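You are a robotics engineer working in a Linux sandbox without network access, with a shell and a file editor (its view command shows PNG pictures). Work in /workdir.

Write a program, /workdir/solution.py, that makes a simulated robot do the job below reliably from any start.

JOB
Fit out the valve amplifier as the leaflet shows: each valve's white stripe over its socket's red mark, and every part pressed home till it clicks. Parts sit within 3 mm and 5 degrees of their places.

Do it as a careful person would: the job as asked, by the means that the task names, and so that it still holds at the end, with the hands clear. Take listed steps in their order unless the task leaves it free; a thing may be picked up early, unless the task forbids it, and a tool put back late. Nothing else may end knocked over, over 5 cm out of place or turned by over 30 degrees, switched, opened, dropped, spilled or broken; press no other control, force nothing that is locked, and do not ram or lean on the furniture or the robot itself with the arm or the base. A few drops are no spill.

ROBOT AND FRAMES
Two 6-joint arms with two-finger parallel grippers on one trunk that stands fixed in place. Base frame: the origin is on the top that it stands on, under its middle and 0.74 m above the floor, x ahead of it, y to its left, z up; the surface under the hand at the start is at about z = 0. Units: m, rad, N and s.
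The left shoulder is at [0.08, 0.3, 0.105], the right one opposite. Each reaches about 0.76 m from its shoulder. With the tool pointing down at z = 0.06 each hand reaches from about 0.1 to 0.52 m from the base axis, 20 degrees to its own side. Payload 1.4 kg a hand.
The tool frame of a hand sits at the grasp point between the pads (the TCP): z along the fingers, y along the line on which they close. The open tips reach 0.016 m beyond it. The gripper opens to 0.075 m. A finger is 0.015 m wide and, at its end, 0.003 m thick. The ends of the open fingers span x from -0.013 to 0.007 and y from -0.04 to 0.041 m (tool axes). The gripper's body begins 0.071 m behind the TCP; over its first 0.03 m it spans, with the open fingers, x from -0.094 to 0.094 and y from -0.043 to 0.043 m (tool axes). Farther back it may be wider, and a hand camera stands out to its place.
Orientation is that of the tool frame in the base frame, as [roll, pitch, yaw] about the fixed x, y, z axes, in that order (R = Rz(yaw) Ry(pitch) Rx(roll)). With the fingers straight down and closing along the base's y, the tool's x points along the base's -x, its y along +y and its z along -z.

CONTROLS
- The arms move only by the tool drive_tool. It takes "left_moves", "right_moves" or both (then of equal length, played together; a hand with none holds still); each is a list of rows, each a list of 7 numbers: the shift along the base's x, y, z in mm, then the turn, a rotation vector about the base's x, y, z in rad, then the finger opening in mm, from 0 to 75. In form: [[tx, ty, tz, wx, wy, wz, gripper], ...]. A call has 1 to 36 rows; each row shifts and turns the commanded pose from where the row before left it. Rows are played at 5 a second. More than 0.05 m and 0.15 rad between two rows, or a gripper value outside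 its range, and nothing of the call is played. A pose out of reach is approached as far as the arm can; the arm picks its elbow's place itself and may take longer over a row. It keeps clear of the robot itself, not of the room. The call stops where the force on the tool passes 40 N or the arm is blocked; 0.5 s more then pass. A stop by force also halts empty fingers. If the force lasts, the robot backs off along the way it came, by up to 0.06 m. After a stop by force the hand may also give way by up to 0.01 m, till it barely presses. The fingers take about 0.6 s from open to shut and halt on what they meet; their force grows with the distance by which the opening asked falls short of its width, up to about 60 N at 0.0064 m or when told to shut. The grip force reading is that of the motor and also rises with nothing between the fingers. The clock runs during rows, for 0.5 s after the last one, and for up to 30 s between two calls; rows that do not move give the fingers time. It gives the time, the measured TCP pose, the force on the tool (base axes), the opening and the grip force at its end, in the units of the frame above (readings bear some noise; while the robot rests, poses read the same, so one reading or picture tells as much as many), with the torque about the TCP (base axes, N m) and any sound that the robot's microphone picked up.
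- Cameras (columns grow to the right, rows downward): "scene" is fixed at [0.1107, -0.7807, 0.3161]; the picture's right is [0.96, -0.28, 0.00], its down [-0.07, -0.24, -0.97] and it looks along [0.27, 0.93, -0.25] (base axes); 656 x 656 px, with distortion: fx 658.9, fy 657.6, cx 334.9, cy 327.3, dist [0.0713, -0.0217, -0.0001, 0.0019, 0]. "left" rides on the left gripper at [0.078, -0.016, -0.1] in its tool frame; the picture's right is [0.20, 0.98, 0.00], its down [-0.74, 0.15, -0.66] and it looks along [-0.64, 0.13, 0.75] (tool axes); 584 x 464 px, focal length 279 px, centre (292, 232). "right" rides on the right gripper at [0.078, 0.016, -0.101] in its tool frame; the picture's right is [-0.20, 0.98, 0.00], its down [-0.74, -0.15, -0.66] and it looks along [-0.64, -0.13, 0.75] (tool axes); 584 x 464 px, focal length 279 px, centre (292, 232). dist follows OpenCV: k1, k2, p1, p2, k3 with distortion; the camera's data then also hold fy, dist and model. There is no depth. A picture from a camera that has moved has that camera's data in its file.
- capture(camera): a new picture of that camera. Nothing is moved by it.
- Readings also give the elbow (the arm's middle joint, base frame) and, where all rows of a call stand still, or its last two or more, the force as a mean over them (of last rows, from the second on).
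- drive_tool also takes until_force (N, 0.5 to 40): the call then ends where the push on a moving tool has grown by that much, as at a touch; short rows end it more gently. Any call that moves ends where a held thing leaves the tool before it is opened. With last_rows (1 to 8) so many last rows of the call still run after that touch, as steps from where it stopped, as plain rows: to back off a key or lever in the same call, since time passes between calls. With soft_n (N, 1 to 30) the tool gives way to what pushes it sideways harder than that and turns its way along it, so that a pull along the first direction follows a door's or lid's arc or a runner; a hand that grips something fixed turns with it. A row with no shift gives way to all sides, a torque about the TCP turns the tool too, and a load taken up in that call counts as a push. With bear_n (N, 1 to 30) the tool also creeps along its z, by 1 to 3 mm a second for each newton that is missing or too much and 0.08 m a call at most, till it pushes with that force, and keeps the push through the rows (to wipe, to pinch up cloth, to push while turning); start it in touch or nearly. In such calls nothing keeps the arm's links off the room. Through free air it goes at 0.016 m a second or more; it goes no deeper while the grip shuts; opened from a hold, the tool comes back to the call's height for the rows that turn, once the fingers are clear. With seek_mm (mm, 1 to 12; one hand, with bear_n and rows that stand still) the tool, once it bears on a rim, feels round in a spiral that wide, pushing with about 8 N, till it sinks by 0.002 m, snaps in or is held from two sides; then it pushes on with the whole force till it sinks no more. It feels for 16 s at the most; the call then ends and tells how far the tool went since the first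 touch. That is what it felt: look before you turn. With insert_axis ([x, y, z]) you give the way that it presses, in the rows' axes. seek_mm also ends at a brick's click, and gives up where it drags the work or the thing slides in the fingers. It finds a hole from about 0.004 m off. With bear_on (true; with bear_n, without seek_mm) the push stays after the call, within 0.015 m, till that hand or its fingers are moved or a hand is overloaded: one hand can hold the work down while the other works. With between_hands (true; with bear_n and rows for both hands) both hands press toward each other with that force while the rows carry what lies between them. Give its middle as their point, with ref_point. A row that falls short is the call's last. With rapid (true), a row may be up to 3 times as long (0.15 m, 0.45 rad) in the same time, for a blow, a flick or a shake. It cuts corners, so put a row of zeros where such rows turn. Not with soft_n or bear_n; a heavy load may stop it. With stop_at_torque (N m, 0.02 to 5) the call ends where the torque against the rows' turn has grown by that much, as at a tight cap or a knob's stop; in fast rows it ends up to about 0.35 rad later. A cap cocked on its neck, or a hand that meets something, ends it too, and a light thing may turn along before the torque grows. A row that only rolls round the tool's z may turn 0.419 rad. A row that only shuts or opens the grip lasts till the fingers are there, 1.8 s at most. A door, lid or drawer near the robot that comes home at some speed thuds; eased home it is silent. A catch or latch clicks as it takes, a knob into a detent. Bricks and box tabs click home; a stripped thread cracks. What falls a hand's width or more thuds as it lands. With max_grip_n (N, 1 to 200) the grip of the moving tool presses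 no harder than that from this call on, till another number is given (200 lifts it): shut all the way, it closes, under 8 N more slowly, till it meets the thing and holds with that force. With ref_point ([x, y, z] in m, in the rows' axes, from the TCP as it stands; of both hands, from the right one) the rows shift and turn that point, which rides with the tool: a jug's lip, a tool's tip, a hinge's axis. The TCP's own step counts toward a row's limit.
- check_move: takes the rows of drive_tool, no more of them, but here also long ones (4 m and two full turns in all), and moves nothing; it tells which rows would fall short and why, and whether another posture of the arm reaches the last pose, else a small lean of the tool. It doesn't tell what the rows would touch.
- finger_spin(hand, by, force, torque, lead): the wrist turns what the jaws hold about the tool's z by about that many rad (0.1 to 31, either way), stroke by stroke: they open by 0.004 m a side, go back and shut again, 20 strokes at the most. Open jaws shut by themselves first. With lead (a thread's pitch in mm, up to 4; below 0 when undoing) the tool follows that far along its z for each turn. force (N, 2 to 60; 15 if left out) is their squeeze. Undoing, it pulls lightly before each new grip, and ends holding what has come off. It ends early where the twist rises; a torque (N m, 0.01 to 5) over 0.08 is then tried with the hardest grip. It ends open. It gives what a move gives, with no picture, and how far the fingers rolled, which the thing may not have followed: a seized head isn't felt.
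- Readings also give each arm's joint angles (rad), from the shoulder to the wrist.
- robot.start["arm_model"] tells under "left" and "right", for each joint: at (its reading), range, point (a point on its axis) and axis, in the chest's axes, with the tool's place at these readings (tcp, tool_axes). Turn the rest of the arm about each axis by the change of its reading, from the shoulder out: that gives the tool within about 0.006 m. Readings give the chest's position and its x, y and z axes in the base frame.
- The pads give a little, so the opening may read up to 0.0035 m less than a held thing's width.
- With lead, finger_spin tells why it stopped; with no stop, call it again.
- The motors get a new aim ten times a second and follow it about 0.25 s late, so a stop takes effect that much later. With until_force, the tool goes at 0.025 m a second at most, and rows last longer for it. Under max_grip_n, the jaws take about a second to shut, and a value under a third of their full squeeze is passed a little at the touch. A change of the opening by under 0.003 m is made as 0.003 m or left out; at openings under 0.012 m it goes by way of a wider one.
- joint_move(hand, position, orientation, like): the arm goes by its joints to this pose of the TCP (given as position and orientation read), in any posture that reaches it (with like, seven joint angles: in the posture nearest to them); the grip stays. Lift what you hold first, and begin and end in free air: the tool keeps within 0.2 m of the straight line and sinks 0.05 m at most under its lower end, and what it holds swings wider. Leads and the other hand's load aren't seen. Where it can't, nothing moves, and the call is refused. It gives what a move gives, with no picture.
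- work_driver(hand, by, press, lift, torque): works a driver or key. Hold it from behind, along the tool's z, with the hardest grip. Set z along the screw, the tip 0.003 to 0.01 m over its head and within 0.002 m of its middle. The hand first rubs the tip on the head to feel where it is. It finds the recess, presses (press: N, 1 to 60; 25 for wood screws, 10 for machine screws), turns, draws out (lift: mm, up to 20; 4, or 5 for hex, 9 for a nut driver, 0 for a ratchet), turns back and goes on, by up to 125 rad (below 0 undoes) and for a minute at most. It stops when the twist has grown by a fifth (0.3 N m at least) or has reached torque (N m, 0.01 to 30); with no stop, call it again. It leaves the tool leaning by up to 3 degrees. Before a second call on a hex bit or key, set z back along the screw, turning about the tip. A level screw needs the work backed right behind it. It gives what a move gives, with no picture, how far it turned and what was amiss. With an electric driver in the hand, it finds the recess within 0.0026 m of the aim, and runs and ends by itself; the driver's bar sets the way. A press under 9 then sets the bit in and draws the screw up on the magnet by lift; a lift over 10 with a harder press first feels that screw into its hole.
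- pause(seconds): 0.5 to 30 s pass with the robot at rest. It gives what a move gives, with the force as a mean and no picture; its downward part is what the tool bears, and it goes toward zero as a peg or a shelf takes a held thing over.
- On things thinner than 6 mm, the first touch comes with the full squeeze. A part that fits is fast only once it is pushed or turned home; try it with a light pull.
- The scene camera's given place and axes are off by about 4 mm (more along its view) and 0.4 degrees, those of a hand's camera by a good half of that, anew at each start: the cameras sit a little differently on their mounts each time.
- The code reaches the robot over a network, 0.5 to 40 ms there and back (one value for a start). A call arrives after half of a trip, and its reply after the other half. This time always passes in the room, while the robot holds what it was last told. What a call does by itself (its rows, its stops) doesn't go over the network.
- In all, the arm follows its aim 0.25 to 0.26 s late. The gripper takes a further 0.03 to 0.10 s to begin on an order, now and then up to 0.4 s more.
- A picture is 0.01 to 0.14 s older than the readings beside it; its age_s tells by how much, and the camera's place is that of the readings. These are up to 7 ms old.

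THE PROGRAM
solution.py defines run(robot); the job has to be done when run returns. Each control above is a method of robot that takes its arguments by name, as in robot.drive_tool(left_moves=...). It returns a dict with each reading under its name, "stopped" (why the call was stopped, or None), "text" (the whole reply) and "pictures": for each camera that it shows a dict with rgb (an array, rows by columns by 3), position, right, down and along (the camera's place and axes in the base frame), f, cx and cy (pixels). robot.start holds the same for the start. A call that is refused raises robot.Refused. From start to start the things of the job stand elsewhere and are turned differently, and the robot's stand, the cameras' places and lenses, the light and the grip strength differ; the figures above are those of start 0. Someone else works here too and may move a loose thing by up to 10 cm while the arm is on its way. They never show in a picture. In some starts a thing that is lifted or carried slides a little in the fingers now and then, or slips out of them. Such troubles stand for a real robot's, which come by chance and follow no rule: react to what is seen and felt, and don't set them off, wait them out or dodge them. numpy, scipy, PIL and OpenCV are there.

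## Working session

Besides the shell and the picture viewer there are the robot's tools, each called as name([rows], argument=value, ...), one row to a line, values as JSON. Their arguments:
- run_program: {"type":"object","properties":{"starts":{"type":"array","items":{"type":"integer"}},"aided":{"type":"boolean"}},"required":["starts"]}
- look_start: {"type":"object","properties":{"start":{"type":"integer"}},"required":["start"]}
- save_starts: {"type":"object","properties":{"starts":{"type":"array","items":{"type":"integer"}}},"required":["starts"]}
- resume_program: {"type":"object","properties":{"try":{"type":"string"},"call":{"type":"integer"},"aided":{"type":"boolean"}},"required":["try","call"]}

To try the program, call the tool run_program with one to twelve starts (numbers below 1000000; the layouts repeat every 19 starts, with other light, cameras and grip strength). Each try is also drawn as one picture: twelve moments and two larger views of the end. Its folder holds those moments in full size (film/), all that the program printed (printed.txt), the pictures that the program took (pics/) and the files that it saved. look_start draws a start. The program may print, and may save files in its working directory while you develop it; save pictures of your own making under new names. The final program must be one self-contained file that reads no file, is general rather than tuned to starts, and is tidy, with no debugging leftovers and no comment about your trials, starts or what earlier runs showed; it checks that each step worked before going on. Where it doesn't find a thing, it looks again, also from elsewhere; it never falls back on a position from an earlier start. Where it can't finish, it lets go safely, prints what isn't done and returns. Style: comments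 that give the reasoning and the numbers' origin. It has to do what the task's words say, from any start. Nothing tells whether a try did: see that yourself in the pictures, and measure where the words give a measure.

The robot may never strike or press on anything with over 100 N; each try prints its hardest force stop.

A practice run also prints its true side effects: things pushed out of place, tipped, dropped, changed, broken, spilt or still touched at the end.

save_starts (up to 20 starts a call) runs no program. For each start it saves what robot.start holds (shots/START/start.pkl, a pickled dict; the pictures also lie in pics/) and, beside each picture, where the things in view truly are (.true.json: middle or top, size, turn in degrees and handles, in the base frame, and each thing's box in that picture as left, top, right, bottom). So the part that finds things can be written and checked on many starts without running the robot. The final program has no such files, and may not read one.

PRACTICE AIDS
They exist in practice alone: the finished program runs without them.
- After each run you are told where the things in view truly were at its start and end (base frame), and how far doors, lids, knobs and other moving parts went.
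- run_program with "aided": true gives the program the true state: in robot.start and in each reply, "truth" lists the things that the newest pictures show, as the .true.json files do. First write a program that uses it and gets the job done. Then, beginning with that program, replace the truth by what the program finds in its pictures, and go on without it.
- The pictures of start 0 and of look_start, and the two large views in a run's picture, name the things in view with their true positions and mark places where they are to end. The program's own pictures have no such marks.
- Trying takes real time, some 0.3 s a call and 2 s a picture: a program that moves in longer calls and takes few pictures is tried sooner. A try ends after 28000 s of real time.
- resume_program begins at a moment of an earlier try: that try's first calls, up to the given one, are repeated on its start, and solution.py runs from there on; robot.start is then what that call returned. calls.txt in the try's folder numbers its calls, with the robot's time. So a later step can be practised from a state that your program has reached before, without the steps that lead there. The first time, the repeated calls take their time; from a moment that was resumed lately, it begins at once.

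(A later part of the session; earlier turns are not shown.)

```bash
cd /workdir && cat src/b_maps.py src/c_hand.py src/d_things.py src/e_belief.py src/f_chain.py
```

```text
class EdgeMaps:
    """How much more than by chance a picture has, within slack pixels, an edge of a given colour
    and direction. It scores an outline at many places at once."""

    WAYS = 16

    def __init__(self, picture, slack):
        self.picture, self.slack, self.maps = picture, slack, {}
        bright = picture.smooth.mean(-1, keepdims=True) + 40
        self.slopes = [cv2.Sobel(picture.smooth, cv2.CV_32F, i, 1 - i) / (8 * bright) for i in (1, 0)]

    def of(self, colour):
        if colour not in self.maps:
            if any(colour):
                x, y = (slope @ np.float32(colour) for slope in self.slopes)
                contrast, angle, period = np.hypot(x, y), np.arctan2(-y, -x), 2 * math.pi
            else:
                xx, xy, yy = ((self.slopes[i] * self.slopes[k]).mean(-1) for i, k in ((0, 0), (0, 1), (1, 1)))
                contrast, angle, period = np.sqrt(xx + yy), np.arctan2(2 * xy, xx - yy) / 2, math.pi
            # On a plain table a faint edge tells as much as a strong one does amid clutter.
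            usual = 0.006 + cv2.blur(contrast, (10 * self.slack + 1,) * 2)
            strength = self.picture.open * contrast ** 3 / (contrast ** 3 + usual ** 3)
            disc = cv2.getStructuringElement(cv2.MORPH_ELLIPSE, (2 * self.slack + 1,) * 2)
            layers = []
            for way in np.arange(self.WAYS) * 2 * math.pi / self.WAYS:
                aligned = np.abs((angle - way + period / 2) % period - period / 2) < 20 * DEG
                near = cv2.dilate(np.float32(strength * aligned), disc)
                layers.append(np.int8(100 * (near - cv2.blur(near, (10 * self.slack + 1,) * 2))))
            self.maps[colour] = np.array(layers)
        return self.maps[colour]

    def score(self, table, place, shifts):
        """For each shift of the thing, in the camera's axes: the weight on edges, and that in view."""
        pixels = self.picture.pixels(np.float32(apply(place, table[:, :3])) + np.float32(shifts)[:, None])
        weight = self.picture.shows(pixels) * table[:, 9]
        x, y = (np.clip(np.rint(pixels[..., i]).astype(int), 0, size - 1)
                for i, size in enumerate((self.picture.width, self.picture.height)))
        normals = table[:, 3:6] @ place[:3, :3].T
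        ways = np.rint(np.arctan2(normals[:, 1], normals[:, 0]) * self.WAYS / (2 * math.pi)).astype(int) % self.WAYS
        found = np.zeros(len(shifts))
        for colour in set(map(tuple, table[:, 6:9])):
            some = (table[:, 6:9] == colour).all(1)
            found += (self.of(colour)[ways[some], y[:, some], x[:, some]] * weight[:, some]).sum(1) / 100
        return found, weight.sum(1)


# ---------------------------------------------------------------- the hand's shape
# In tool axes and millimetres, from square-on pictures of the gripper. A finger is a wedge: its
# edge on the camera's side is straight, the other sweeps back to the body.
# Rows: z, least x, greatest x, thickness.
FINGER = np.array([[16, -5, 7, 3], [0, -21, 8, 7], [-20, -39, 9, 12], [-40, -62, 9, 20],
                   [-51, -94, 10, 27], [-66, -94, 10, 27]], float)
BODY = (-94, 8, 47, -92, -64)


def finger_corners(side, opening, slices=FINGER):
    inner = opening / MM / 2
    return MM * np.array([[x, side * (inner + out), z] for z, low, high, thick in slices
                          for x in (low, high) for out in (0, thick)])


def mask_own_hand(picture, camera_in_tool, opening, margin=5):
    """Marks the part of a hand camera's picture that the gripper itself fills."""
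    low, high, half, back, front = BODY
    body = MM * np.array([[x, y, z] for x in (low, high) for y in (-half - 8, half + 8) for z in (back - 20, front)])
    pieces = [body] + [finger_corners(side, opening, FINGER[i:i + 2])
                       for side in (-1, 1) for i in range(len(FINGER) - 1)]
    filled = np.zeros_like(picture.open)
    for piece in pieces:
        pixels = picture.pixels(apply(inverse(camera_in_tool), piece))
        cv2.fillConvexPoly(filled, cv2.convexHull(np.rint(pixels).astype(np.int32)), 1)
    picture.open = 1 - cv2.dilate(filled, cv2.getStructuringElement(cv2.MORPH_ELLIPSE, (2 * margin + 1,) * 2))


def finger_balls(opening):
    """Rows of centre and radius of balls that fill both fingers."""
    rows, z = [], FINGER[0, 0] - 2
    while z > FINGER[-1, 0]:
        low, high, thick = (np.interp(-z, -FINGER[:, 0], FINGER[:, i]) for i in (1, 2, 3))
        radius = max(thick / 2, 2.5)
        for x in np.linspace(low + 0.7 * radius, high - 0.7 * radius, 2 + int((high - low) / radius / 2.2)):
            rows += [[x, side * (opening / MM / 2 + thick / 2), z, radius] for side in (-1, 1)]
        z -= 1.4 * radius
    return MM * np.array(rows)


def palm_balls(camera):
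    """The same for the gripper's body, its motor, and the camera on its stalk."""
    rows = [[x, y, -78, 16] for x in np.linspace(-82, -4, 5) for y in np.linspace(-35, 35, 4)]
    rows += [[-82, 0, -100, 16]] + [[-44, 0, z, 32] for z in (-110, -135, -160, -185)]
    eye = camera / MM + [7, 0, -6]
    rows += [[*eye, 18]] + [[*(eye + share * ([-14, 0, -120] - eye)), 8] for share in np.linspace(0.2, 1, 6)]
    return MM * np.array(rows)


# ---------------------------------------------------------------- the things
# Sizes are in millimetres, measured by fitting these outlines to hand-camera pictures from many
# sides. A thing's origin is the middle of its foot; a valve's is the underside of its base.
# Its solids are what a hand keeps clear of, its screens what hides other things from a camera,
# and its cores what hides its own edges. A loose part stands at the height "stands": on a ring on
# a tray, or else on a tray (4 mm) or the table. Its outline scores up to "chance" on other things.

def level(z):
    return np.array([0.0, 0.0, z])


class Amplifier:
    """Its x runs from the balance to the volume shaft; the red marks face its -y."""

    name = "amplifier"
    DECK, SOCKET_TOP, TRANSFORMER_TOP = 46.0, 62.0, 94.0
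    SOCKET_Y, SHAFT_X, SHAFT_Y, SHAFT_TOP = -4.0, 36.0, -56.0, 61.0
    # x, radius, thin holes (x, y), thick holes (x, y), the mark's middle and half length
    SOCKETS = [(-68.0, 20.9, (5.4, -5.54), (6.19, 6.06), -17.4, 2.5),
               (0.0, 15.86, (4.59, -4.7), (5.26, 5.16), -13.3, 1.5),
               (68.0, 20.9, (5.4, -5.54), (6.19, 6.06), -17.4, 2.5)]

    def __init__(self):
        deck = self.DECK
        self.solids = [box(0, 0, 114, 82, 1, deck - 1), cylinder(0, 60, 13.3, deck, 87.2)]
        self.solids += [cylinder(x, self.SOCKET_Y, radius - 0.6, deck, self.SOCKET_TOP)
                        for x, radius, *_ in self.SOCKETS]
        self.solids += [box(side * 55, 60.2, 31.7, 18.9, deck, self.TRANSFORMER_TOP) for side in (-1, 1)]
        self.screens = self.cores = self.solids

    def draw(self, out):
        deck, top, eye, y = self.DECK, self.SOCKET_TOP, out.eye, self.SOCKET_Y
        for x, radius, thin, thick, mark, half in self.SOCKETS:
            out.ring(np.array([x, y, top]), radius - 0.42, LIGHT, half="far")
            out.ring(np.array([x, y, deck]), radius, LIGHT, half="near")
            out.flanks((x, y), [(deck, radius), (top - 1, radius)], LIGHT)
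            for side in (-1, 1):
                out.ring(np.array([x + side * thin[0], y + thin[1], top]), 1.43, DARK, 0.6)
                out.ring(np.array([x + side * thick[0], y + thick[1], top]), 1.93, DARK, 0.6)
                out.line([x + side * 1.16, y + mark - half, top], [x + side * 1.16, y + mark + half, top],
                         [side, 0, 0], DARK, pitch=1.5)
        for side in (-1, 1):
            # The wooden cheeks, the shafts, and those top edges of a transformer that face away.
            out.line([side * 103.16, -80, 45.37], [side * 103.16, 80, 45.37], [-side, 0, 0], RED)
            if side * eye[0] < 114.39:
                out.line([side * 114.39, -80, 45.37], [side * 114.39, 80, 45.37], [side, 0, 0], RED)
            out.ring(np.array([side * self.SHAFT_X, self.SHAFT_Y, self.SHAFT_TOP]), 2.13, ANY, 0.5)
            z = self.TRANSFORMER_TOP
            for edge, way in ((41.3, -1), (79.1, 1)):
                if way * (eye[1] - edge) < 0:
                    out.line([side * 27, edge, z], [side * 83, edge, z], [0, way, 0], DARK)
            for edge, way in ((23.3, -1), (86.8, 1)):
                if way * (side * eye[0] - edge) < 0:
                    out.line([side * edge, 46, z], [side * edge, 75, z], [side * way, 0, 0], DARK)
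        out.line([-100, -82.89, deck], [100, -82.89, deck], [0, -1, 0], DARK)
        if eye[1] < 82.27:
            out.line([-100, 82.27, deck], [100, 82.27, deck], [0, 1, 0], DARK)
        # The blue capacitor and the two printed words.
        out.ring(np.array([0, 60, 87.2]), 13.57, BLUE, half="far")
        out.ring(np.array([0, 60, deck]), 13.57, BLUE, half="near")
        out.flanks((0, 60), [(deck, 13.57), (87.2, 13.57)], BLUE)
        for left, right in ((-80.36, -54.0), (58.15, 83.79)):
            out.line([left, -68.0, deck], [right, -68.0, deck], [0, -1, 0], LIGHT)
            out.line([left, -63.6, deck], [right, -63.6, deck], [0, 1, 0], LIGHT)
            out.line([left, -67, deck], [left, -64.6, deck], [-1, 0, 0], LIGHT)
            out.line([right, -67, deck], [right, -64.6, deck], [1, 0, 0], LIGHT)


class Valve:
    """The white stripe is on the base's -y side."""

    PINS, stands, chance = 14.0, 19.0, 0.2

    def __init__(self, name, colour, radius, base, discs, disc_radius, glass, dome):
        self.name, self.colour, self.radius, self.base = name, colour, radius, base
        self.discs, self.disc_radius, self.glass, self.dome = discs, disc_radius, glass, dome
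        self.height = dome[-1][0]
        self.widest = max(radius, max(r for _, r in glass))
        self.solids = [cylinder(0, 0, self.widest, 0, self.height), cylinder(0, 0, 10, -self.PINS, 0)]
        self.cores = [cylinder(0, 0, radius - 1, 0, base - 1), cylinder(0, 0, 6, *discs),
                      cylinder(0, 0, dome[0][1] - 2, dome[0][0] + 1, dome[0][0] + 4)]
        self.cores += [cylinder(0, 0, disc_radius - 0.5, z - 2, z - 0.2) for z in discs]
        self.screens = self.cores

    def draw(self, out):
        radius, base = self.radius, self.base
        out.flanks((0, 0), [(0.5, radius), (base - 0.5, radius)], self.colour)
        out.ring(level(0), radius - 0.25, self.colour, half="near")
        out.ring(level(base), radius + 0.2, self.colour, half="far")
        for z in self.discs:
            out.ring(level(z), self.disc_radius, LIGHT, half="near")
        out.ring(level(self.dome[0][0]), self.dome[0][1], ANY, half="near")
        out.flanks((0, 0), self.dome)
        out.flanks((0, 0), self.glass, DARK, 0.5)
        if -out.eye[1] > radius + 0.3 * abs(out.eye[0]):
            y = -radius - 0.4
            for side in (-1, 1):
                out.line([side * 1.69, y, 1.5], [side * 1.69, y, base - 0.6], [side, 0, 0], LIGHT, pitch=1.5)


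class Guard:
    """A brass cage. Its three rings are drawn; the thin rods between them are not."""

    name, height, widest, stands, chance = "guard", 116.0, 24.7, 3.0, 0.2
    RINGS = [(0, 11.3, 24.7, 21.2), (56.1, 59.7, 24.7, 21.2), (100.5, 116, 24.4, 21.1)]
    solids, cores = [cylinder(0, 0, widest, 0, height)], []
    screens = [cylinder(0, 0, outer, low, high) for low, high, outer, _ in RINGS]

    def draw(self, out):
        for low, high, outer, inner in self.RINGS:
            out.flanks((0, 0), [(low, outer), (high, outer)], YELLOW)
            if out.eye[2] > high:
                out.ring(level(high), outer, YELLOW, half="far")
                out.ring(level(low), outer, YELLOW, half="near")
                out.bore(low, high, inner, -YELLOW)
        out.ring(level(self.height), 21.1, ANY, 0.5, half="far")
        out.ring(level(self.height), 24.4, ANY, 0.5, half="near")


class Drum:
    """A plain upright cylinder: the can, which has a hole in its top, or a knob."""

    stands, chance = 2.0, 0.3

    def __init__(self, name, radius, height, colour=ANY, hole=0.0):
        self.name, self.widest, self.height, self.colour, self.hole = name, radius, height, colour, hole
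        self.solids = self.screens = [cylinder(0, 0, radius, 0, height)]
        self.cores = [cylinder(0, 0, radius - 0.7, 0, height - 0.2)]

    def draw(self, out):
        radius, top = self.widest, level(self.height)
        out.ring(top, radius, self.colour, half="far")
        out.ring(top, radius, ANY, half="near")
        out.flanks((0, 0), [(1, radius), (self.height, radius)], self.colour)
        out.ring(level(0), radius, self.colour, 0.5, half="near")
        if self.hole:
            out.ring(top, self.hole, DARK)


class OpenFingers:
    """The silhouette of the two fingers at their widest, in tool axes, as their own camera has it."""

    # z, how far the outer edge stands out from the pad, x of the pad's far edge
    EDGES = [(13, 2.25, -9.05), (7, 3.32, -14.56), (0, 4.56, -20.08), (-12, 6.65, -27.93), (-28, 13.21, -38.68)]

    def draw(self, out):
        for side in (-1, 1):
            pad = side * 37.5
            for (z0, out0, x0), (z1, out1, x1) in zip(self.EDGES, self.EDGES[1:]):
                out.line([7.13, pad + side * out0, z0], [7.13, pad + side * out1, z1], [0, side, 0], DARK, pitch=1.5)
                out.line([x0, pad + side * 0.22, z0], [x1, pad + side * 0.22, z1], [-1, 0, 0], DARK, pitch=1.5)
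            out.line([-4, pad, 16.49], [5, pad, 16.49], [0, 0, 1], DARK, pitch=1.0)


AMPLIFIER = Amplifier()
LARGE_VALVE = Valve("large valve", DARK, 15.64, 21.05, (32.8, 70.42), 11.79,
                    [(23, 14.28), (45, 16.98), (57, 18.21), (66, 17.78), (76, 13.5), (86.16, 12.4)],
                    [(86.16, 12.11), (89, 9.74), (92, 3.2), (93, 0.1)])
SMALL_VALVE = Valve("small valve", RED, 13.55, 16.03, (28.69, 49.23), 10.3,
                    [(18, 12.5), (54, 12.5), (59.31, 11.7)],
                    [(59.31, 11.43), (61, 8.5), (63, 4.5), (64, 0.1)])
GUARD = Guard()
CAN = Drum("shield can", 18.05, 86.0, hole=6.54)
BRASS_KNOB = Drum("brass knob", 11.6, 20.0, BRASS)
SILVER_KNOB = Drum("silver knob", 15.5, 20.0)
STAND = Drum("stand", 20.1, 15.0)


# ---------------------------------------------------------------- what is believed
# One Kalman filter holds the errors of both arms and the poses of all things, so that every
# picture also calibrates the arm that took it.

class Unknown:
    """A pose, or six angles, that the belief estimates; a step of it has six numbers."""

    def __init__(self, value, first):
        self.value, self.span = value, slice(first, first + 6)

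    def after(self, step):
        return self.value @ nudge(step) if self.value.ndim == 2 else self.value + step


class Belief:
    def __init__(self):
        self.unknowns, self.spread = [], np.zeros((0, 0))

    def add(self, value, spread):
        unknown = Unknown(value, len(self.spread))
        self.unknowns.append(unknown)
        self.spread = np.pad(self.spread, (0, 6))
        self.reset(unknown, value, spread)
        return unknown

    def reset(self, unknown, value, spread):
        self.fade(unknown, 0.0, spread)
        unknown.value = value

    def fade(self, unknown, keep, spread):
        """Keeps only a share of what is known of the unknown; spread is that of knowing nothing."""
        keep = keep * np.ones(6)
        self.spread[unknown.span] *= keep[:, None]
        self.spread[:, unknown.span] *= keep
        self.loosen(unknown, (1 - np.outer(keep, keep)) * spread)

    def loosen(self, unknown, spread):
        self.spread[unknown.span, unknown.span] += spread

    def slopes(self, measure, unknowns):
        """How a nudge of the pose measure() grows with the steps of all unknowns."""
        middle, out = measure(), np.zeros((6, len(self.spread)))
        for unknown in unknowns:
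            kept = unknown.value
            for i, step in enumerate(1e-5 * np.eye(6)):
                unknown.value = unknown.after(step)
                out[:, unknown.span.start + i] = step_between(middle, measure()) / 1e-5
                unknown.value = kept
        return out

    def spread_in(self, measure, unknowns):
        slopes = self.slopes(measure, unknowns)
        return slopes @ self.spread @ slopes.T

    def learn(self, measure, unknowns, fit, noise):
        """Takes in a fit of the pose measure(); noise is the error that its edges have in common."""
        soften = np.linalg.inv(np.eye(6) + fit.information @ noise)
        information, drive = soften @ fit.information, soften @ fit.drive
        before = [unknown.value for unknown in self.unknowns]
        step = np.zeros(len(self.spread))
        for _ in range(2):
            slopes = self.slopes(measure, unknowns)
            gain = self.spread @ slopes.T @ np.linalg.inv(np.eye(6) + information @ slopes @ self.spread @ slopes.T)
            step = gain @ (drive + information @ (step_between(measure(), fit.place) + slopes @ step))
            for unknown, value in zip(self.unknowns, before):
                unknown.value = value
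                unknown.value = unknown.after(step[unknown.span])
        self.spread = self.spread - gain @ information @ slopes @ self.spread
        self.spread = (self.spread + self.spread.T) / 2


def plausibility(fit, expected, spread):
    """The log likelihood of a fit, but for a constant, if its pose is expected with this spread."""
    pull = fit.drive + fit.information @ step_between(expected, fit.place)
    widen = np.eye(6) + spread @ fit.information
    return (pull @ np.linalg.solve(widen, spread @ pull) - np.linalg.slogdet(widen)[1]) / 2


class Thing:
    """One thing of the job. Its pose is kept relative to what bears it: a hand, the amplifier, or
    (with no bearer) the table."""

    def __init__(self, belief, kind, place, spread):
        self.kind, self.bearer, self.own = kind, None, belief.add(place, spread)

    def place(self):
        return self.own.value if self.bearer is None else self.bearer.place() @ self.own.value

    def unknowns(self):
        return [self.own] + (self.bearer.unknowns() if self.bearer else [])

    def solids(self):
        place = self.place()
        return [solid.moved(place) for solid in self.kind.solids]


# ---------------------------------------------------------------- an arm's joints

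class Chain:
    """Kinematics from the robot's arm model. All methods take stacks of joint angles or poses."""

    def __init__(self, start, side):
        model = start["arm_model"][side]
        chest = pose(start["chest position"], np.array(start["chest axes"]).T)
        self.real = [i for i, axis in enumerate(model["axis"]) if any(axis)]
        self.rest, self.range = (np.array(model[key])[self.real] for key in ("at", "range"))
        self.points = apply(chest, np.array(model["point"])[self.real])
        self.axes = unit(np.array(model["axis"])[self.real] @ chest[:3, :3].T)
        self.rest_tool = chest @ pose(model["tcp"], Rotation.from_matrix(np.array(model["tool_axes"]).T).as_matrix())
        self.cross = np.cross(np.eye(3), self.axes[:, None])

    def links(self, joints):
        """How each link has moved since the rest posture."""
        angle = (joints - self.rest)[..., None, None]
        out = np.zeros(joints.shape + (4, 4))
        out[..., :3, :3] = np.eye(3) + np.sin(angle) * self.cross + (1 - np.cos(angle)) * (self.cross @ self.cross)
        out[..., :3, 3] = self.points - (out[..., :3, :3] @ self.points[..., None])[..., 0]
        out[..., 3, 3] = 1
        for i in range(1, 6):
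            out[..., i, :, :] = out[..., i - 1, :, :] @ out[..., i, :, :]
        return out

    def tool(self, joints):
        return self.links(joints)[..., 5, :, :] @ self.rest_tool

    def pivots(self, links):
        return (links[..., :3, :3] @ self.points[..., None])[..., 0] + links[..., :3, 3]

    def slopes(self, links):
        """For each joint, how the TCP shifts and turns with it."""
        axes = (links[..., :3, :3] @ self.axes[..., None])[..., 0]
        tcp = (links[..., 5:, :, :] @ self.rest_tool)[..., :3, 3]
        return np.concatenate([np.cross(axes, tcp - self.pivots(links)), axes], -1)

    def slack(self, joints):
        """The least angle that is left to a joint's end."""
        return np.minimum(joints - self.range[:, 0], self.range[:, 1] - joints).min(-1)

    def solve(self, goals, seeds=None):
        """Joint angles for the tool poses, and whether each was met. The elbow stays up."""
        goals = np.reshape(goals, (-1, 4, 4))
        joints = np.tile(self.rest, (len(goals), 1))
        if seeds is None:
            out = goals[:, :2, 3] - self.points[0, :2]
            rest = self.rest_tool[:2, 3] - self.points[0, :2]
            joints[:, 0] += self.axes[0, 2] * wrap(np.arctan2(out[:, 1], out[:, 0]) - math.atan2(rest[1], rest[0]))
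        else:
            joints[:] = seeds
        busy = np.arange(len(goals))
        for _ in range(25):
            links = self.links(joints[busy])
            tool = links[:, 5] @ self.rest_tool
            # A turn counts as the way that it makes at a lever of 0.2 m.
            miss = np.c_[goals[busy, :3, 3] - tool[:, :3, 3],
                         0.2 * turn_vector(goals[busy, :3, :3] @ tool[:, :3, :3].transpose(0, 2, 1))]
            slopes = self.slopes(links) * [1, 1, 1, 0.2, 0.2, 0.2]
            step = np.linalg.solve(slopes @ slopes.transpose(0, 2, 1) + 1e-5 * np.eye(6), slopes @ miss[..., None])[..., 0]
            step /= np.maximum(1, np.abs(step).max(1) / 0.5)[:, None]
            joints[busy] = np.clip(joints[busy] + step, self.range[:, 0] - 0.2, self.range[:, 1] + 0.2)
            busy = busy[length(miss) > 0.02 * MM]
            if not len(busy):
                break
        met = np.ones(len(goals), bool)
        met[busy] = False
        return joints, met


def tool_turn(heading, tilt):
    """The tool's axes when it leans by tilt from straight down toward heading, jaws level.

    With a tilt above zero the hand's camera is on the low side.
    """
    angles = np.stack(np.broadcast_arrays(-np.asarray(tilt), heading), -1)
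    return Rotation.from_euler("yz", angles).as_matrix() @ np.diag([-1.0, 1.0, -1.0])


def poses(positions, turns):
    positions = np.asarray(positions)
    out = np.zeros(np.broadcast_shapes(positions.shape[:-1], turns.shape[:-2]) + (4, 4))
    out[..., :3, :3], out[..., :3, 3], out[..., 3, 3] = turns, positions, 1
    return out
```

```bash
cd /workdir && cat src/g_arm.py src/h_cell.py src/i_plan.py src/j_grasp.py src/j_views.py
```

```text
# ---------------------------------------------------------------- an arm

class Trouble(Exception):
    """A step did not work out; the text says what was seen or felt."""


# How far the arm's foot, the joints' readings and the camera's mount are off at the outset, and
# what is left over when these are known. That rest changes with the posture.
FOOT_SHIFT, FOOT_TURN = np.array([7.0, 7.0, 2.5]), np.array([0.5, 0.8, 0.4])
OFFSET_SPREAD = np.diag((np.array([0.6, 0.6, 1.0, 2.0, 1.7, 3.2]) * DEG) ** 2)
LENS_SPREAD = spread_of(2.2, 0.3)
WOBBLE_SPREAD = spread_of(0.8, 0.22)
# Half the backlash of each joint. Those that gravity loads always rest on one side of theirs.
BACKLASH = np.array([0.16, 0.02, 0.04, 0.02, 0.05, 0.12]) * DEG
WIDE_OPEN = 75 * MM
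# Enough for a firm push on a part; a valve's glass bears it.
GRIP_FORCE = 45.0
# N m a radian that a joint pushes with when it trails its aim, from pushes against a fixed thing.
STIFFNESS = np.array([80.0, 80.0, 80.0, 10.5, 10.5, 10.5])


class Arm:
    """Joint angles are true ones, as far as they are known, except read and aim: the motors' own."""

    def __init__(self, cell, side):
        self.cell, self.side, self.sign = cell, side, 1 if side == "left" else -1
        self.chain = Chain(cell.state, side)
        self.base = self.chain.points[0] * [1, 1, 0]
        self.pedestal = Solid(pose(self.base), 0.07, 0.15)
        self.take_readings()
        self.blank = Picture(cell.state["pictures"][side])
        mount = inverse(self.chain.tool(self.read)) @ self.blank.read
        mask_own_hand(self.blank, mount, 0.0)
        self.foot = cell.belief.add(np.eye(4), spread_of(FOOT_SHIFT, FOOT_TURN, self.base))
        self.offsets = cell.belief.add(np.zeros(6), OFFSET_SPREAD)
        self.backlash = cell.belief.add(np.zeros(6), np.diag(BACKLASH ** 2))
        self.wobble = cell.belief.add(np.eye(4), WOBBLE_SPREAD)
        self.lens = cell.belief.add(mount, LENS_SPREAD)
        self.palm = palm_balls(mount[:3, 3])
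        self.aim, self.lag = self.read, np.zeros(6)
        self.order, self.load, self.calibrations = WIDE_OPEN, None, 0
        # High up on its own side, out of the other's way.
        self.parking = pose(self.base + [0.2, 0.1 * self.sign, 0.27], tool_turn(25 * DEG * self.sign, 30 * DEG))
        self.parked = self.solve(self.parking)[0]

    def reading(self, name):
        return np.array(self.cell.state[f"{self.side}_{name}"])

    def take_readings(self):
        """The tool's pose is given more finely than the joints, so these are worked out from it."""
        tool = pose(self.reading("position"), Rotation.from_euler("xyz", self.reading("orientation")).as_matrix())
        self.read = self.chain.solve(tool, self.reading("joint angles")[self.chain.real])[0][0]

    def opening(self):
        return float(self.reading("gripper_width"))

    def joints(self):
        return self.read + self.offsets.value + self.backlash.value

    def tool(self, joints):
        return self.foot.value @ self.chain.tool(joints) @ self.wobble.value

    def place(self):
        return self.tool(self.joints())

    def camera(self):
        return self.place() @ self.lens.value

    def unknowns(self):
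        return [self.foot, self.offsets, self.backlash, self.wobble]

    def solve(self, goals, seeds=None):
        """Joint angles for true tool poses, and the angle left to a joint's end (-1: not met)."""
        joints, met = self.chain.solve(inverse(self.foot.value) @ goals @ inverse(self.wobble.value), seeds)
        return joints, np.where(met, self.chain.slack(joints - self.offsets.value), -1.0)

    def balls(self, joints, opening):
        """Centres and radii of balls that fill the arm: fingers first, then palm, then links."""
        links = self.foot.value @ self.chain.links(joints)
        tool = links[..., 5, :, :] @ self.chain.rest_tool
        hand = np.vstack([finger_balls(opening), self.palm])
        centres = [hand[:, :3] @ np.swapaxes(tool[..., :3, :3], -1, -2) + tool[..., None, :3, 3]]
        at = self.chain.pivots(links)
        axis = links[..., 4, :3, :3] @ self.chain.axes[4]
        # The wrist's two motors, the forearm, and the outer part of the upper arm.
        wrist = [at[..., 4, :] + 0.035 * axis, at[..., 4, :], (at[..., 3, :] + at[..., 4, :]) / 2]
        bones = [at[..., a, :] + share * (at[..., b, :] - at[..., a, :])
                 for a, b in ((3, 2), (2, 1)) for share in np.linspace(0, 0.85, 6)]
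        centres.append(np.stack(wrist + bones, -2))
        return np.concatenate(centres, -2), np.r_[hand[:, 3], np.full(len(wrist), 0.036), np.full(len(bones), 0.045)]

    def shape(self):
        return Balls(*self.balls(self.joints(), self.opening()))

    def play(self, aims, rest=1, **options):
        """Aims the motors at these postures, one to a row. Returns why the arm stopped, if it did."""
        before = self.read
        tools = self.chain.tool(np.array([self.aim, *aims]))
        rows = [np.r_[(b[:3, 3] - a[:3, 3]) / MM, turn_vector(b[:3, :3] @ a[:3, :3].T)] for a, b in zip(tools, tools[1:])]
        rows = [[float(x) for x in (*row, self.order / MM)] for row in rows + [np.zeros(6)] * rest]
        for first in range(0, len(rows), 36):
            moves = {f"{self.side}_moves": rows[first:first + 36]}
            state = self.cell.take(self.cell.robot.drive_tool(**moves, **options))
            stop = state["stopped"] or next((key for key in state if "out of reach" in key), None)
            if stop:
                break
        self.aim = self.read if stop else np.array([self.aim, *aims])[-1]
        self.forget(self.read - before)
        if self.load and not self.grips(self.load.kind):
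            lost, self.load = self.load, None
            self.cell.things.remove(lost)
            raise Trouble(f"the {lost.kind.name} has left the hand")
        return stop

    def move(self, aims):
        """Plays a move through free air."""
        stop = self.play(aims)
        if stop:
            raise Trouble(f"the {self.side} arm stopped: {stop}")
        # Friction leaves the joints a little off by chance; a load keeps them off. Averaging tells which.
        self.lag = self.lag + 0.3 * (self.aim - self.read - self.lag)

    def grips(self, kind):
        """The pads give up to 3.5 mm, and a valve's glass is 2 mm slimmer than its widest part."""
        return -6 * MM < self.opening() - 2 * kind.widest * MM < 4 * MM

    def forget(self, move):
        """What the pictures told of the passing errors holds the less, the more the joints move."""
        keep = 0.97 * math.exp(-length(move))
        self.cell.belief.fade(self.wobble, keep, WOBBLE_SPREAD)
        self.wobble.value = nudge(keep * step_between(np.eye(4), self.wobble.value))
        self.cell.belief.fade(self.backlash, 0.8 * np.exp(-np.abs(move) / BACKLASH), np.diag(BACKLASH ** 2) / 2)
        self.backlash.value = np.clip(self.backlash.value - move, -BACKLASH, BACKLASH)

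    def aims_for(self, goals):
        joints, slack = self.solve(np.asarray(goals), self.joints())
        if slack.min() < 0:
            raise Trouble(f"the {self.side} arm does not reach")
        return joints - self.offsets.value + self.lag

    def follow(self, corners, pace=35 * MM):
        """Goes by the joints through these postures, slowly at the two ends."""
        corners = np.array([self.aim, *(np.array(corners) - self.offsets.value + self.lag)])
        path = np.vstack([np.linspace(a, b, 2 + int(np.abs(b - a).max() / 0.02)) for a, b in zip(corners, corners[1:])])
        tools = self.chain.tool(path)
        turns = length(turn_vector(tools[1:, :3, :3] @ tools[:-1, :3, :3].transpose(0, 2, 1)))
        way = np.r_[0, np.cumsum(np.maximum(length(np.diff(tools[:, :3, 3], axis=0)), 0.3 * turns) + 1e-9)]
        speeds = np.r_[0.4, 0.8, np.ones(int(way[-1] / pace)), 0.8, 0.4]
        marks = way[-1] * np.cumsum(speeds) / speeds.sum()
        self.move(np.array([np.interp(marks, way, angles) for angles in path.T]).T)

    def go(self, goal, pace=12 * MM):
        """Goes straight to a true pose of the tool."""
        here = self.place()
        step = step_between(here, goal)
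        count = max(1, math.ceil(max(length(step[:3]), 0.3 * length(step[3:])) / pace))
        self.move(self.aims_for([here @ nudge(step * (i + 1) / count) for i in range(count)]))

    def settle(self, goal, point, within):
        """Goes to a pose till a point of the tool's frame is within that distance of it sideways.

        Each move ends about 0.7 mm off by chance, so a few tries do more than fine corrections.
        """
        for _ in range(5):
            self.go(goal)
            miss = apply(self.place(), point) - apply(goal, point)
            if length(miss[:2]) < within and abs(miss[2]) < 2 * within:
                break

    def lead(self, joints, force):
        """How far the aims have to lead for the TCP to push straight down with this force.

        The wrist is far softer than the shoulder. A push that is simply aimed lower tips the hand
        and shoves it outward.
        """
        return -force * self.chain.slopes(self.chain.links(joints))[..., 2] / STIFFNESS

    def push(self, start, force, rows):
        """Pushes straight down with this force, below the motors' tool pose start."""
        sunk = self.chain.tool(self.read)[2, 3] - start[2, 3]
        joints = self.chain.solve(raised(start, sunk), self.read)[0][0]
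        return self.play(np.linspace(self.aim, joints + self.lag + self.lead(joints, force), rows + 1)[1:], rest=2)

    def ease_off(self, start):
        """Takes the strain out of the arm, so that it does not spring when the fingers open."""
        self.push(start, 0.0, 7)
        self.play(np.linspace(self.aim, self.read, 3)[1:])

    def fingers(self, opening):
        self.order = opening
        self.play([], rest=2, max_grip_n=GRIP_FORCE)


# ---------------------------------------------------------------- the work cell

def fit_noise(place):
    """The error that all edges of one fit have in common, from what the outlines leave out.

    An outline that is a little too wide or too narrow shifts the thing along the line of sight.
    """
    sight = np.r_[inverse(place)[:3, 3], 0, 0, 0]
    return spread_of(np.array([0.2, 0.2, 0.3]), 0.15) + 0.006 ** 2 * np.outer(sight, sight)


class Shot(Picture):
    """A picture from a hand. Its camera's pose gets better as the arm's errors become known."""

    def __init__(self, cell, arm):
        super().__init__(cell.capture(arm))
        self.arm, self.angles, self.backlash = arm, arm.read, arm.backlash.value
        self.neighbour = cell.other(arm).shape()
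        mask_own_hand(self, arm.lens.value, arm.opening())

    def fresh(self):
        return length(self.arm.read - self.angles) < 0.002

    def camera(self):
        arm = self.arm
        if self.fresh():
            return arm.place() @ arm.lens.value
        return arm.foot.value @ arm.chain.tool(self.angles + self.backlash + arm.offsets.value) @ arm.lens.value


class Cell:
    def __init__(self, robot):
        self.robot, self.state, self.clicks = robot, robot.start, 0
        self.belief, self.things, self.amplifier = Belief(), [], None
        self.arms = [Arm(self, "left"), Arm(self, "right")]

    def hear(self, reply):
        self.clicks += any(word in str(reply.get("heard")) for word in ("snap", "click"))
        return reply

    def take(self, state):
        self.state = self.hear(state)
        for arm in self.arms:
            arm.take_readings()
        return state

    def capture(self, arm):
        return self.hear(self.robot.capture(camera=arm.side))["pictures"][arm.side]

    def other(self, arm):
        return self.arms[1 - self.arms.index(arm)]

    def add(self, kind, place, spread):
        self.things.append(Thing(self.belief, kind, place, spread))
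        return self.things[-1]

    def loose(self):
        """The parts that stand on the table or a tray."""
        return [thing for thing in self.things if not thing.bearer and thing.kind not in (AMPLIFIER, STAND)]

    def fitted(self):
        return [thing for thing in self.things if thing.bearer is self.amplifier]

    def find_fingers(self, arm):
        """Measures the camera's place on the hand from the open fingers in its picture."""
        def table(eye):
            out = Outline(eye)
            OpenFingers().draw(out)
            return out.table()

        def seen():
            return inverse(arm.lens.value)
        fit = search_outline(Picture(self.capture(arm)), table, seen(), self.belief.spread_in(seen, [arm.lens]))
        if fit.share > 0.6:
            self.belief.learn(seen, [arm.lens], fit, spread_of(0.4, 0.5))
        return fit.share > 0.6

    def outline(self, kind, place, neighbour, thing=None):
        """Gives the table of the edges of a kind, or a thing, at a place, as far as the other
        things and the neighbouring arm leave them in view."""
        back = inverse(place)
        screens = kind.cores + [neighbour.moved(back)]
        for other in self.things:
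            if other is not thing:
                relative = other.own.value if thing and other.bearer is thing else back @ other.place()
                screens += [screen.moved(relative) for screen in other.kind.screens]

        def table(eye):
            out = Outline(eye)
            kind.draw(out)
            return out.table(screens)
        return table

    def measure(self, picture, thing, jump=None, least=0.0):
        """Fits a thing near where it is expected, and learns from it if enough of it shows.

        jump is the covariance of a sudden move, such as a slide in the fingers. It is allowed for
        only where the picture speaks for one.
        """
        arm = picture.arm
        unknowns = list(dict.fromkeys(arm.unknowns() + [arm.lens] + thing.unknowns()))

        def seen():
            return inverse(picture.camera()) @ thing.place()
        outline = self.outline(thing.kind, thing.place(), picture.neighbour, thing)
        noise = fit_noise(seen())
        if not picture.fresh():
            noise = noise + spread_of(1.0, 0.3, inverse(seen())[:3, 3])
        spread = self.belief.spread_in(seen, unknowns) + noise
        reach = 2 * spread + spread_of(1.0, 0.5)
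        fit = search_outline(picture, outline, seen(), reach)
        if jump is not None:
            far = search_outline(picture, outline, seen(), reach + jump)
            if far.share > max(fit.share + 0.1, 0.5):
                fit = far
            if fit.good and plausibility(fit, seen(), spread + jump) > plausibility(fit, seen(), spread) + 6:
                self.belief.loosen(thing.own, jump)
        fit.good &= fit.share >= least
        if fit.good:
            self.belief.learn(seen, unknowns, fit, noise)
        return fit


# ---------------------------------------------------------------- free ways

def solid_balls(solid):
    """Balls that stand for a carried cylinder: along its axis, and small ones round its two rims."""
    radius, small = solid.half[0], 3 * MM
    ring = (radius - small) * np.array([[math.cos(a), math.sin(a)] for a in np.arange(8) * 45 * DEG])
    rows = [[x, y, z, small] for x, y in ring for z in (small, solid.height - small)]
    rows += [[0, 0, z, radius] for z in np.arange(radius, solid.height - radius, radius / 2)]
    rows = np.array(rows)
    return np.c_[apply(solid.place, rows[:, :3]), rows[:, 3]]


class Room:
    """What an arm has to keep clear of, as things stand now."""

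    # Clutter that is not part of the job goes unseen. Away from the places where it works, the
    # hand therefore keeps above the height of the job's own things, and higher still at the back
    # of the table, where the leaflet stands. Only the fingers go lower than the rim of a tray.
    CLUTTER, BACK, RIM = 0.15, 0.5, 0.014
    # The robot's post, as wide as check_move takes it to be.
    POST = [cylinder(0, 0, 68, 0, 100), Solid(pose([-0.012, 0, 0.08], turn_by([0, -20 * DEG, 0])), 0.044, 0.6)]

    def __init__(self, cell, arm, opening=None, besides=(), work=(), carrying=True, postures=None):
        self.arm, self.opening = arm, arm.opening() if opening is None else opening
        other = cell.other(arm)
        self.solids = self.POST + [other.pedestal]
        self.solids += [solid for thing in cell.things if thing is not arm.load and thing not in besides
                        for solid in thing.solids()]
        self.work = np.reshape(work, (-1, 3))
        centres, radii = other.balls(np.array([other.joints()] if postures is None else postures), other.opening())
        big = radii > 10 * MM
        self.neighbour = centres[:, big].reshape(-1, 3), np.tile(radii[big], len(centres))
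        self.load = np.zeros((0, 4))
        if arm.load and carrying:
            self.load = np.vstack([solid_balls(solid.moved(arm.load.own.value)) for solid in arm.load.kind.solids])

    def gap(self, joints):
        """The least clearance in each posture."""
        centres, radii = self.arm.balls(joints, self.opening)
        tool = self.arm.tool(joints)
        load = self.load[:, :3] @ np.swapaxes(tool[:, :3, :3], 1, 2) + tool[:, None, :3, 3]
        centres, radii = np.concatenate([load, centres], 1), np.r_[self.load[:, 3], radii]
        hand, outer, upper = centres[:, :-12], centres[:, :-6], centres[:, -6:]
        big = radii > 10 * MM
        # The fingertips have to come close to the table for a knob, so for them it counts as lower.
        gaps = centres[..., 2] + np.where(big, -self.RIM, 14 * MM)
        away = length(outer[..., None, :2] - self.work[:, :2]).min(-1, initial=1.0)
        gaps[:, :-6] -= np.clip(away - 0.15, 0, self.CLUTTER + 1.4 * np.maximum(outer[..., 0] - self.BACK, 0))
        gaps[:, :-12] = np.minimum(gaps[:, :-12], self.arm.pedestal.distance(hand))
        for solid in self.solids:
            near = length(centres - solid.middle()) < solid.size() + 0.09
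            gaps[near] = np.minimum(gaps[near], solid.distance(centres[near]))
        gaps = (gaps - radii).min(1)
        own = length(hand[:, big[:-12], None] - upper[:, None]).min(2) - radii[:-12][big[:-12]] - 0.035
        apart = length(centres[:, big, None] - self.neighbour[0]) - radii[big, None] - self.neighbour[1]
        # The robot itself refuses to bring its arms nearer to each other than about 30 mm.
        return np.min([gaps, own.min(1), apart.min((1, 2)) - 0.03], 0)

    def free(self, a, b, margin):
        path = np.linspace(a, b, 2 + int(np.abs(b - a).max() / 0.04))
        return bool(self.gap(path).min() >= margin)

    def route(self, start, goal, margin):
        """Postures that lead from start to goal with the margin kept, or None.

        The straight way by the joints is tried first, then ways by one or two high postures.
        """
        margin = min(margin, self.gap(np.array([start, goal])).min() - 1 * MM)
        if self.free(start, goal, margin):
            return [goal]
        random = np.random.default_rng(0)
        middles = start + random.uniform(0, 1, (400, 1)) * (goal - start)
        middles += random.normal(size=(400, 6)) * [0.3, 0.4, 0.4, 0.4, 0.25, 0.3] * random.uniform(0.2, 1.5, (400, 1))
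        middles = middles[self.arm.chain.slack(middles - self.arm.offsets.value) > 0.08]
        middles = middles[self.gap(middles) > margin + 10 * MM]
        middles = middles[np.argsort(length(middles - start) + length(middles - goal))]
        firsts, lasts = [], []
        for middle in middles[:80]:
            first, last = self.free(start, middle, margin), self.free(middle, goal, margin)
            if first and last:
                return [middle, goal]
            firsts += [middle] * first
            lasts += [middle] * last
        for first in firsts[:8]:
            for last in lasts[:8]:
                if self.free(first, last, margin):
                    return [first, last, goal]
        return None


def travel(cell, arm, goal, margin=15 * MM):
    """Takes the tool to a pose. Out of a tight spot, and into one, it goes slowly and plumb."""
    room = Room(cell, arm, max(arm.order, arm.opening()), work=[arm.place()[:3, 3], goal[:3, 3]])
    lifts = np.arange(0, 0.17, 0.02)
    ladders = []
    for end, seed in ((arm.place(), arm.joints()), (goal, None)):
        joints, slack = arm.solve(np.array([raised(end, lift) for lift in lifts]), seed)
        count = np.argmax(np.r_[slack[0] > 0 or seed is not None, slack[1:] > 0.04, False] == 0)
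        if not count:
            raise Trouble(f"the {arm.side} arm does not reach")
        gaps = room.gap(joints[:count])
        ladders.append((joints[:count], int(np.argmax(np.minimum(gaps, margin + 8 * MM) - 0.01 * lifts[:count]))))
    for extra in (0, 2, 5):
        (start, up), (end, down) = [(joints, min(rung + extra, len(joints) - 1)) for joints, rung in ladders]
        route = room.route(start[up], end[down], margin)
        if route:
            if up:
                arm.go(raised(arm.place(), lifts[up]))
            arm.follow(route)
            if down:
                arm.go(goal)
            return
    raise Trouble(f"the {arm.side} arm has no free way")


def park(cell, arm):
    if length(arm.place()[:3, 3] - arm.parking[:3, 3]) > 30 * MM:
        travel(cell, arm, arm.parking)


# ---------------------------------------------------------------- how to hold a part

class Step:
    """One part of the leaflet: its seat on the amplifier and how it gets there (millimetres).

    grip is the TCP's height on the part; mouth is how far above its seat the part meets its
    guide, and clear how far above its seat it is free of everything.
    """

    def __init__(self, name, kind, seat, grip, mouth, clear, tilt):
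        self.name, self.kind, self.seat = name, kind, upright(*np.array(seat) * MM)
        self.grip, self.mouth, self.clear, self.tilt = grip * MM, mouth * MM, clear * MM, tilt * DEG
        self.keyed = isinstance(kind, Valve)
        # Under 12 N a valve sinks 7 mm into its holes and the others 12 mm or more; on a rim, 2 mm.
        self.sunk = (4.5 if self.keyed else 8) * MM
        self.opening = min(WIDE_OPEN, (2 * kind.widest + 22) * MM)
        self.release = (2 * kind.widest + 9) * MM


def leaflet():
    amp = AMPLIFIER
    y, top, deck = amp.SOCKET_Y, amp.SOCKET_TOP, amp.DECK
    return [Step("first large valve", LARGE_VALVE, (-68, y, top), 60, 14, 14, 30),
            Step("second large valve", LARGE_VALVE, (68, y, top), 60, 14, 14, 30),
            Step("small valve", SMALL_VALVE, (0, y, top), 47, 14, 14, 30),
            Step("shield can", CAN, (0, y, deck), 72, 16, 80, 30),
            Step("first guard", GUARD, (-68, y, deck), 109, 16, 109, 35),
            Step("second guard", GUARD, (68, y, deck), 109, 16, 109, 35),
            Step("balance knob", BRASS_KNOB, (-amp.SHAFT_X, amp.SHAFT_Y, deck + 3), 20, 12, 12, 15),
            Step("volume knob", SILVER_KNOB, (amp.SHAFT_X, amp.SHAFT_Y, deck + 3), 20, 12, 12, 15)]


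# The grasps that are weighed: every tilt with every heading, the latter counted from a yaw.
TILTS, HEADINGS = np.meshgrid(np.arange(-20, 81, 5) * DEG, np.arange(0, 360, 10) * DEG, indexing="ij")
# The hardest push that is planned for: push fits need up to 30 N, and the robot stops at 40 N.
FIRM = 33.0


def grasp_costs(cell, arm, foot, grip, rise, opening, besides, push=0.0):
    """How awkward it is to hold a thing that stands at foot, and to rise from there, by grasp.

    Infinite where a joint would come to its end or the hand would touch something.
    """
    turns = tool_turn(HEADINGS.ravel() + yaw_of(foot), TILTS.ravel())
    costs = np.zeros(len(turns))
    room = Room(cell, arm, opening, besides, foot[:3, 3], carrying=False, postures=cell.other(arm).parked)
    for lift in (0, rise, rise / 2):
        left = np.flatnonzero(np.isfinite(costs))
        joints, slack = arm.solve(poses(foot[:3, 3] + (grip + lift) * UP, turns[left]))
        if push and not lift:
            slack = np.minimum(slack, 0.05 + arm.chain.slack(joints - arm.offsets.value + arm.lead(joints, push)))
        gap = np.zeros(len(left))
        gap[slack > 0.06] = room.gap(joints[slack > 0.06])
        cost = np.clip(1 - slack / 0.3, 0, 1) ** 2 + 3 * np.clip(1 - gap / (18 * MM), 0, 1) ** 2
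        costs[left] = np.where(gap > 2 * MM, np.maximum(costs[left], cost), np.inf)
    return costs.reshape(TILTS.shape)


def hover_height(cell, foot, step):
    """How far a hand has to rise from holding a part at foot to be above all loose parts."""
    top = max(thing.place()[2, 3] + thing.kind.height * MM for thing in cell.loose())
    return top + 32 * MM - foot[2, 3] - step.grip


def pick_costs(cell, arm, thing, step, foot):
    return grasp_costs(cell, arm, foot, step.grip, hover_height(cell, foot, step), step.opening, [thing])


def seat_costs(cell, arm, thing, step):
    seat = cell.amplifier.place() @ step.seat
    costs = grasp_costs(cell, arm, seat, step.grip, step.clear + 25 * MM, step.release, [thing], FIRM)
    # The camera is on the side that the hand comes from, and should have a valve's stripe in view.
    return costs + ((TILTS - step.tilt) / (45 * DEG)) ** 2 + 0.3 * step.keyed * (np.sin(HEADINGS) < 0.5)


class Grasp:
    """The best way for an arm to take a part from one place to another, given their costs.

    The headings count from the yaw of the part and of the other place. A valve keeps its heading.
    """

    def __init__(self, arm, picks, puts, keyed):
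        costs = picks + (puts if keyed else puts.min(1, keepdims=True))
        row, column = np.unravel_index(np.argmin(costs), costs.shape)
        self.arm, self.cost, self.tilt, self.heading = arm, costs[row, column], TILTS[row, 0], HEADINGS[0, column]
        self.put_heading = self.heading if keyed else HEADINGS[0, np.argmin(puts[row])]


def twists(arm, picks, seats, step):
    """The ways to turn a valve on its stand before it is taken: cost in all, angle, grasp."""
    for stroke in range(-17, 19):
        sweep = np.max([np.roll(picks, -k * np.sign(stroke), 1) for k in range(abs(stroke) + 1)], 0)
        grasp = Grasp(arm, sweep, ((TILTS - step.tilt) / (45 * DEG)) ** 2, True)
        yield grasp.cost / 2 + (np.roll(picks, -stroke, 1) + seats).min(), stroke * HEADINGS[0, 1], grasp


# ---------------------------------------------------------------- where to look from

def bearing(arm, point):
    return math.atan2(point[1] - arm.base[1], point[0] - arm.base[0])


def view_poses(arm, target, distances):
    """Tool poses from which the target shows in the part of the picture that the hand leaves free."""
    heading, tilt, distance, aside = (grid.ravel() for grid in np.meshgrid(
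        bearing(arm, target) + np.arange(-90, 91, 15) * DEG, np.arange(-10, 45, 13) * DEG, distances, [-0.55, 0, 0.55]))
    sight = unit(np.c_[aside, np.full(len(aside), -0.35), np.ones(len(aside))])
    turns = tool_turn(heading, tilt)
    return poses(target - (turns @ apply(arm.lens.value, distance[:, None] * sight)[..., None])[..., 0], turns)


def in_view(arm, tool, outline, place):
    """The rows of a thing's outline that the arm's camera would show with the tool at that pose."""
    seen = inverse(tool @ arm.lens.value) @ place
    table = outline(inverse(seen)[:3, 3])
    return table[arm.blank.shows(arm.blank.pixels(apply(seen, table[:, :3])))]


def side_view(cell, arm, thing, place, postures):
    """The pose from which an arm best watches the other, in these postures, bring a thing to place.

    Good is a near view of much of the thing's foot and of the amplifier, across the line of sight
    of the camera on the working hand. None, if there is no room for the arm.
    """
    worker, amplifier, target = cell.other(arm), cell.amplifier, place[:3, 3]
    tools = view_poses(arm, target, [0.27, 0.32, 0.38])
    joints, slack = arm.solve(tools)
    free = np.flatnonzero(slack > 0.1)
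    free = free[Room(cell, arm, 0.0, work=[target], postures=postures).gap(joints[free]) > 16 * MM]
    hand = Balls(*worker.balls(postures[-1], worker.opening()))
    outlines = cell.outline(thing.kind, place, hand, thing), cell.outline(AMPLIFIER, amplifier.place(), hand, amplifier)
    first_eye = apply(inverse(place), (worker.tool(postures[-1]) @ worker.lens.value)[:3, 3])

    def worth(tool):
        eye = apply(inverse(place), (tool @ arm.lens.value)[:3, 3])
        rows = in_view(arm, tool, outlines[0], place)
        foot = rows[:, 9] @ np.exp(-rows[:, 2] / (40 * MM)) + 0.1
        ground = in_view(arm, tool, outlines[1], amplifier.place())[:, 9].sum() + 0.1
        across = 1.3 - (unit(eye[:2]) @ unit(first_eye[:2])) ** 2
        stripe = isinstance(thing.kind, Valve) and unit(eye[:2])[1] < -0.5
        return across * (1 + stripe) / (1 / foot + 3 / ground) / length(eye)
    return max(tools[np.random.default_rng(0).permutation(free)[:70]], key=worth, default=None)
```

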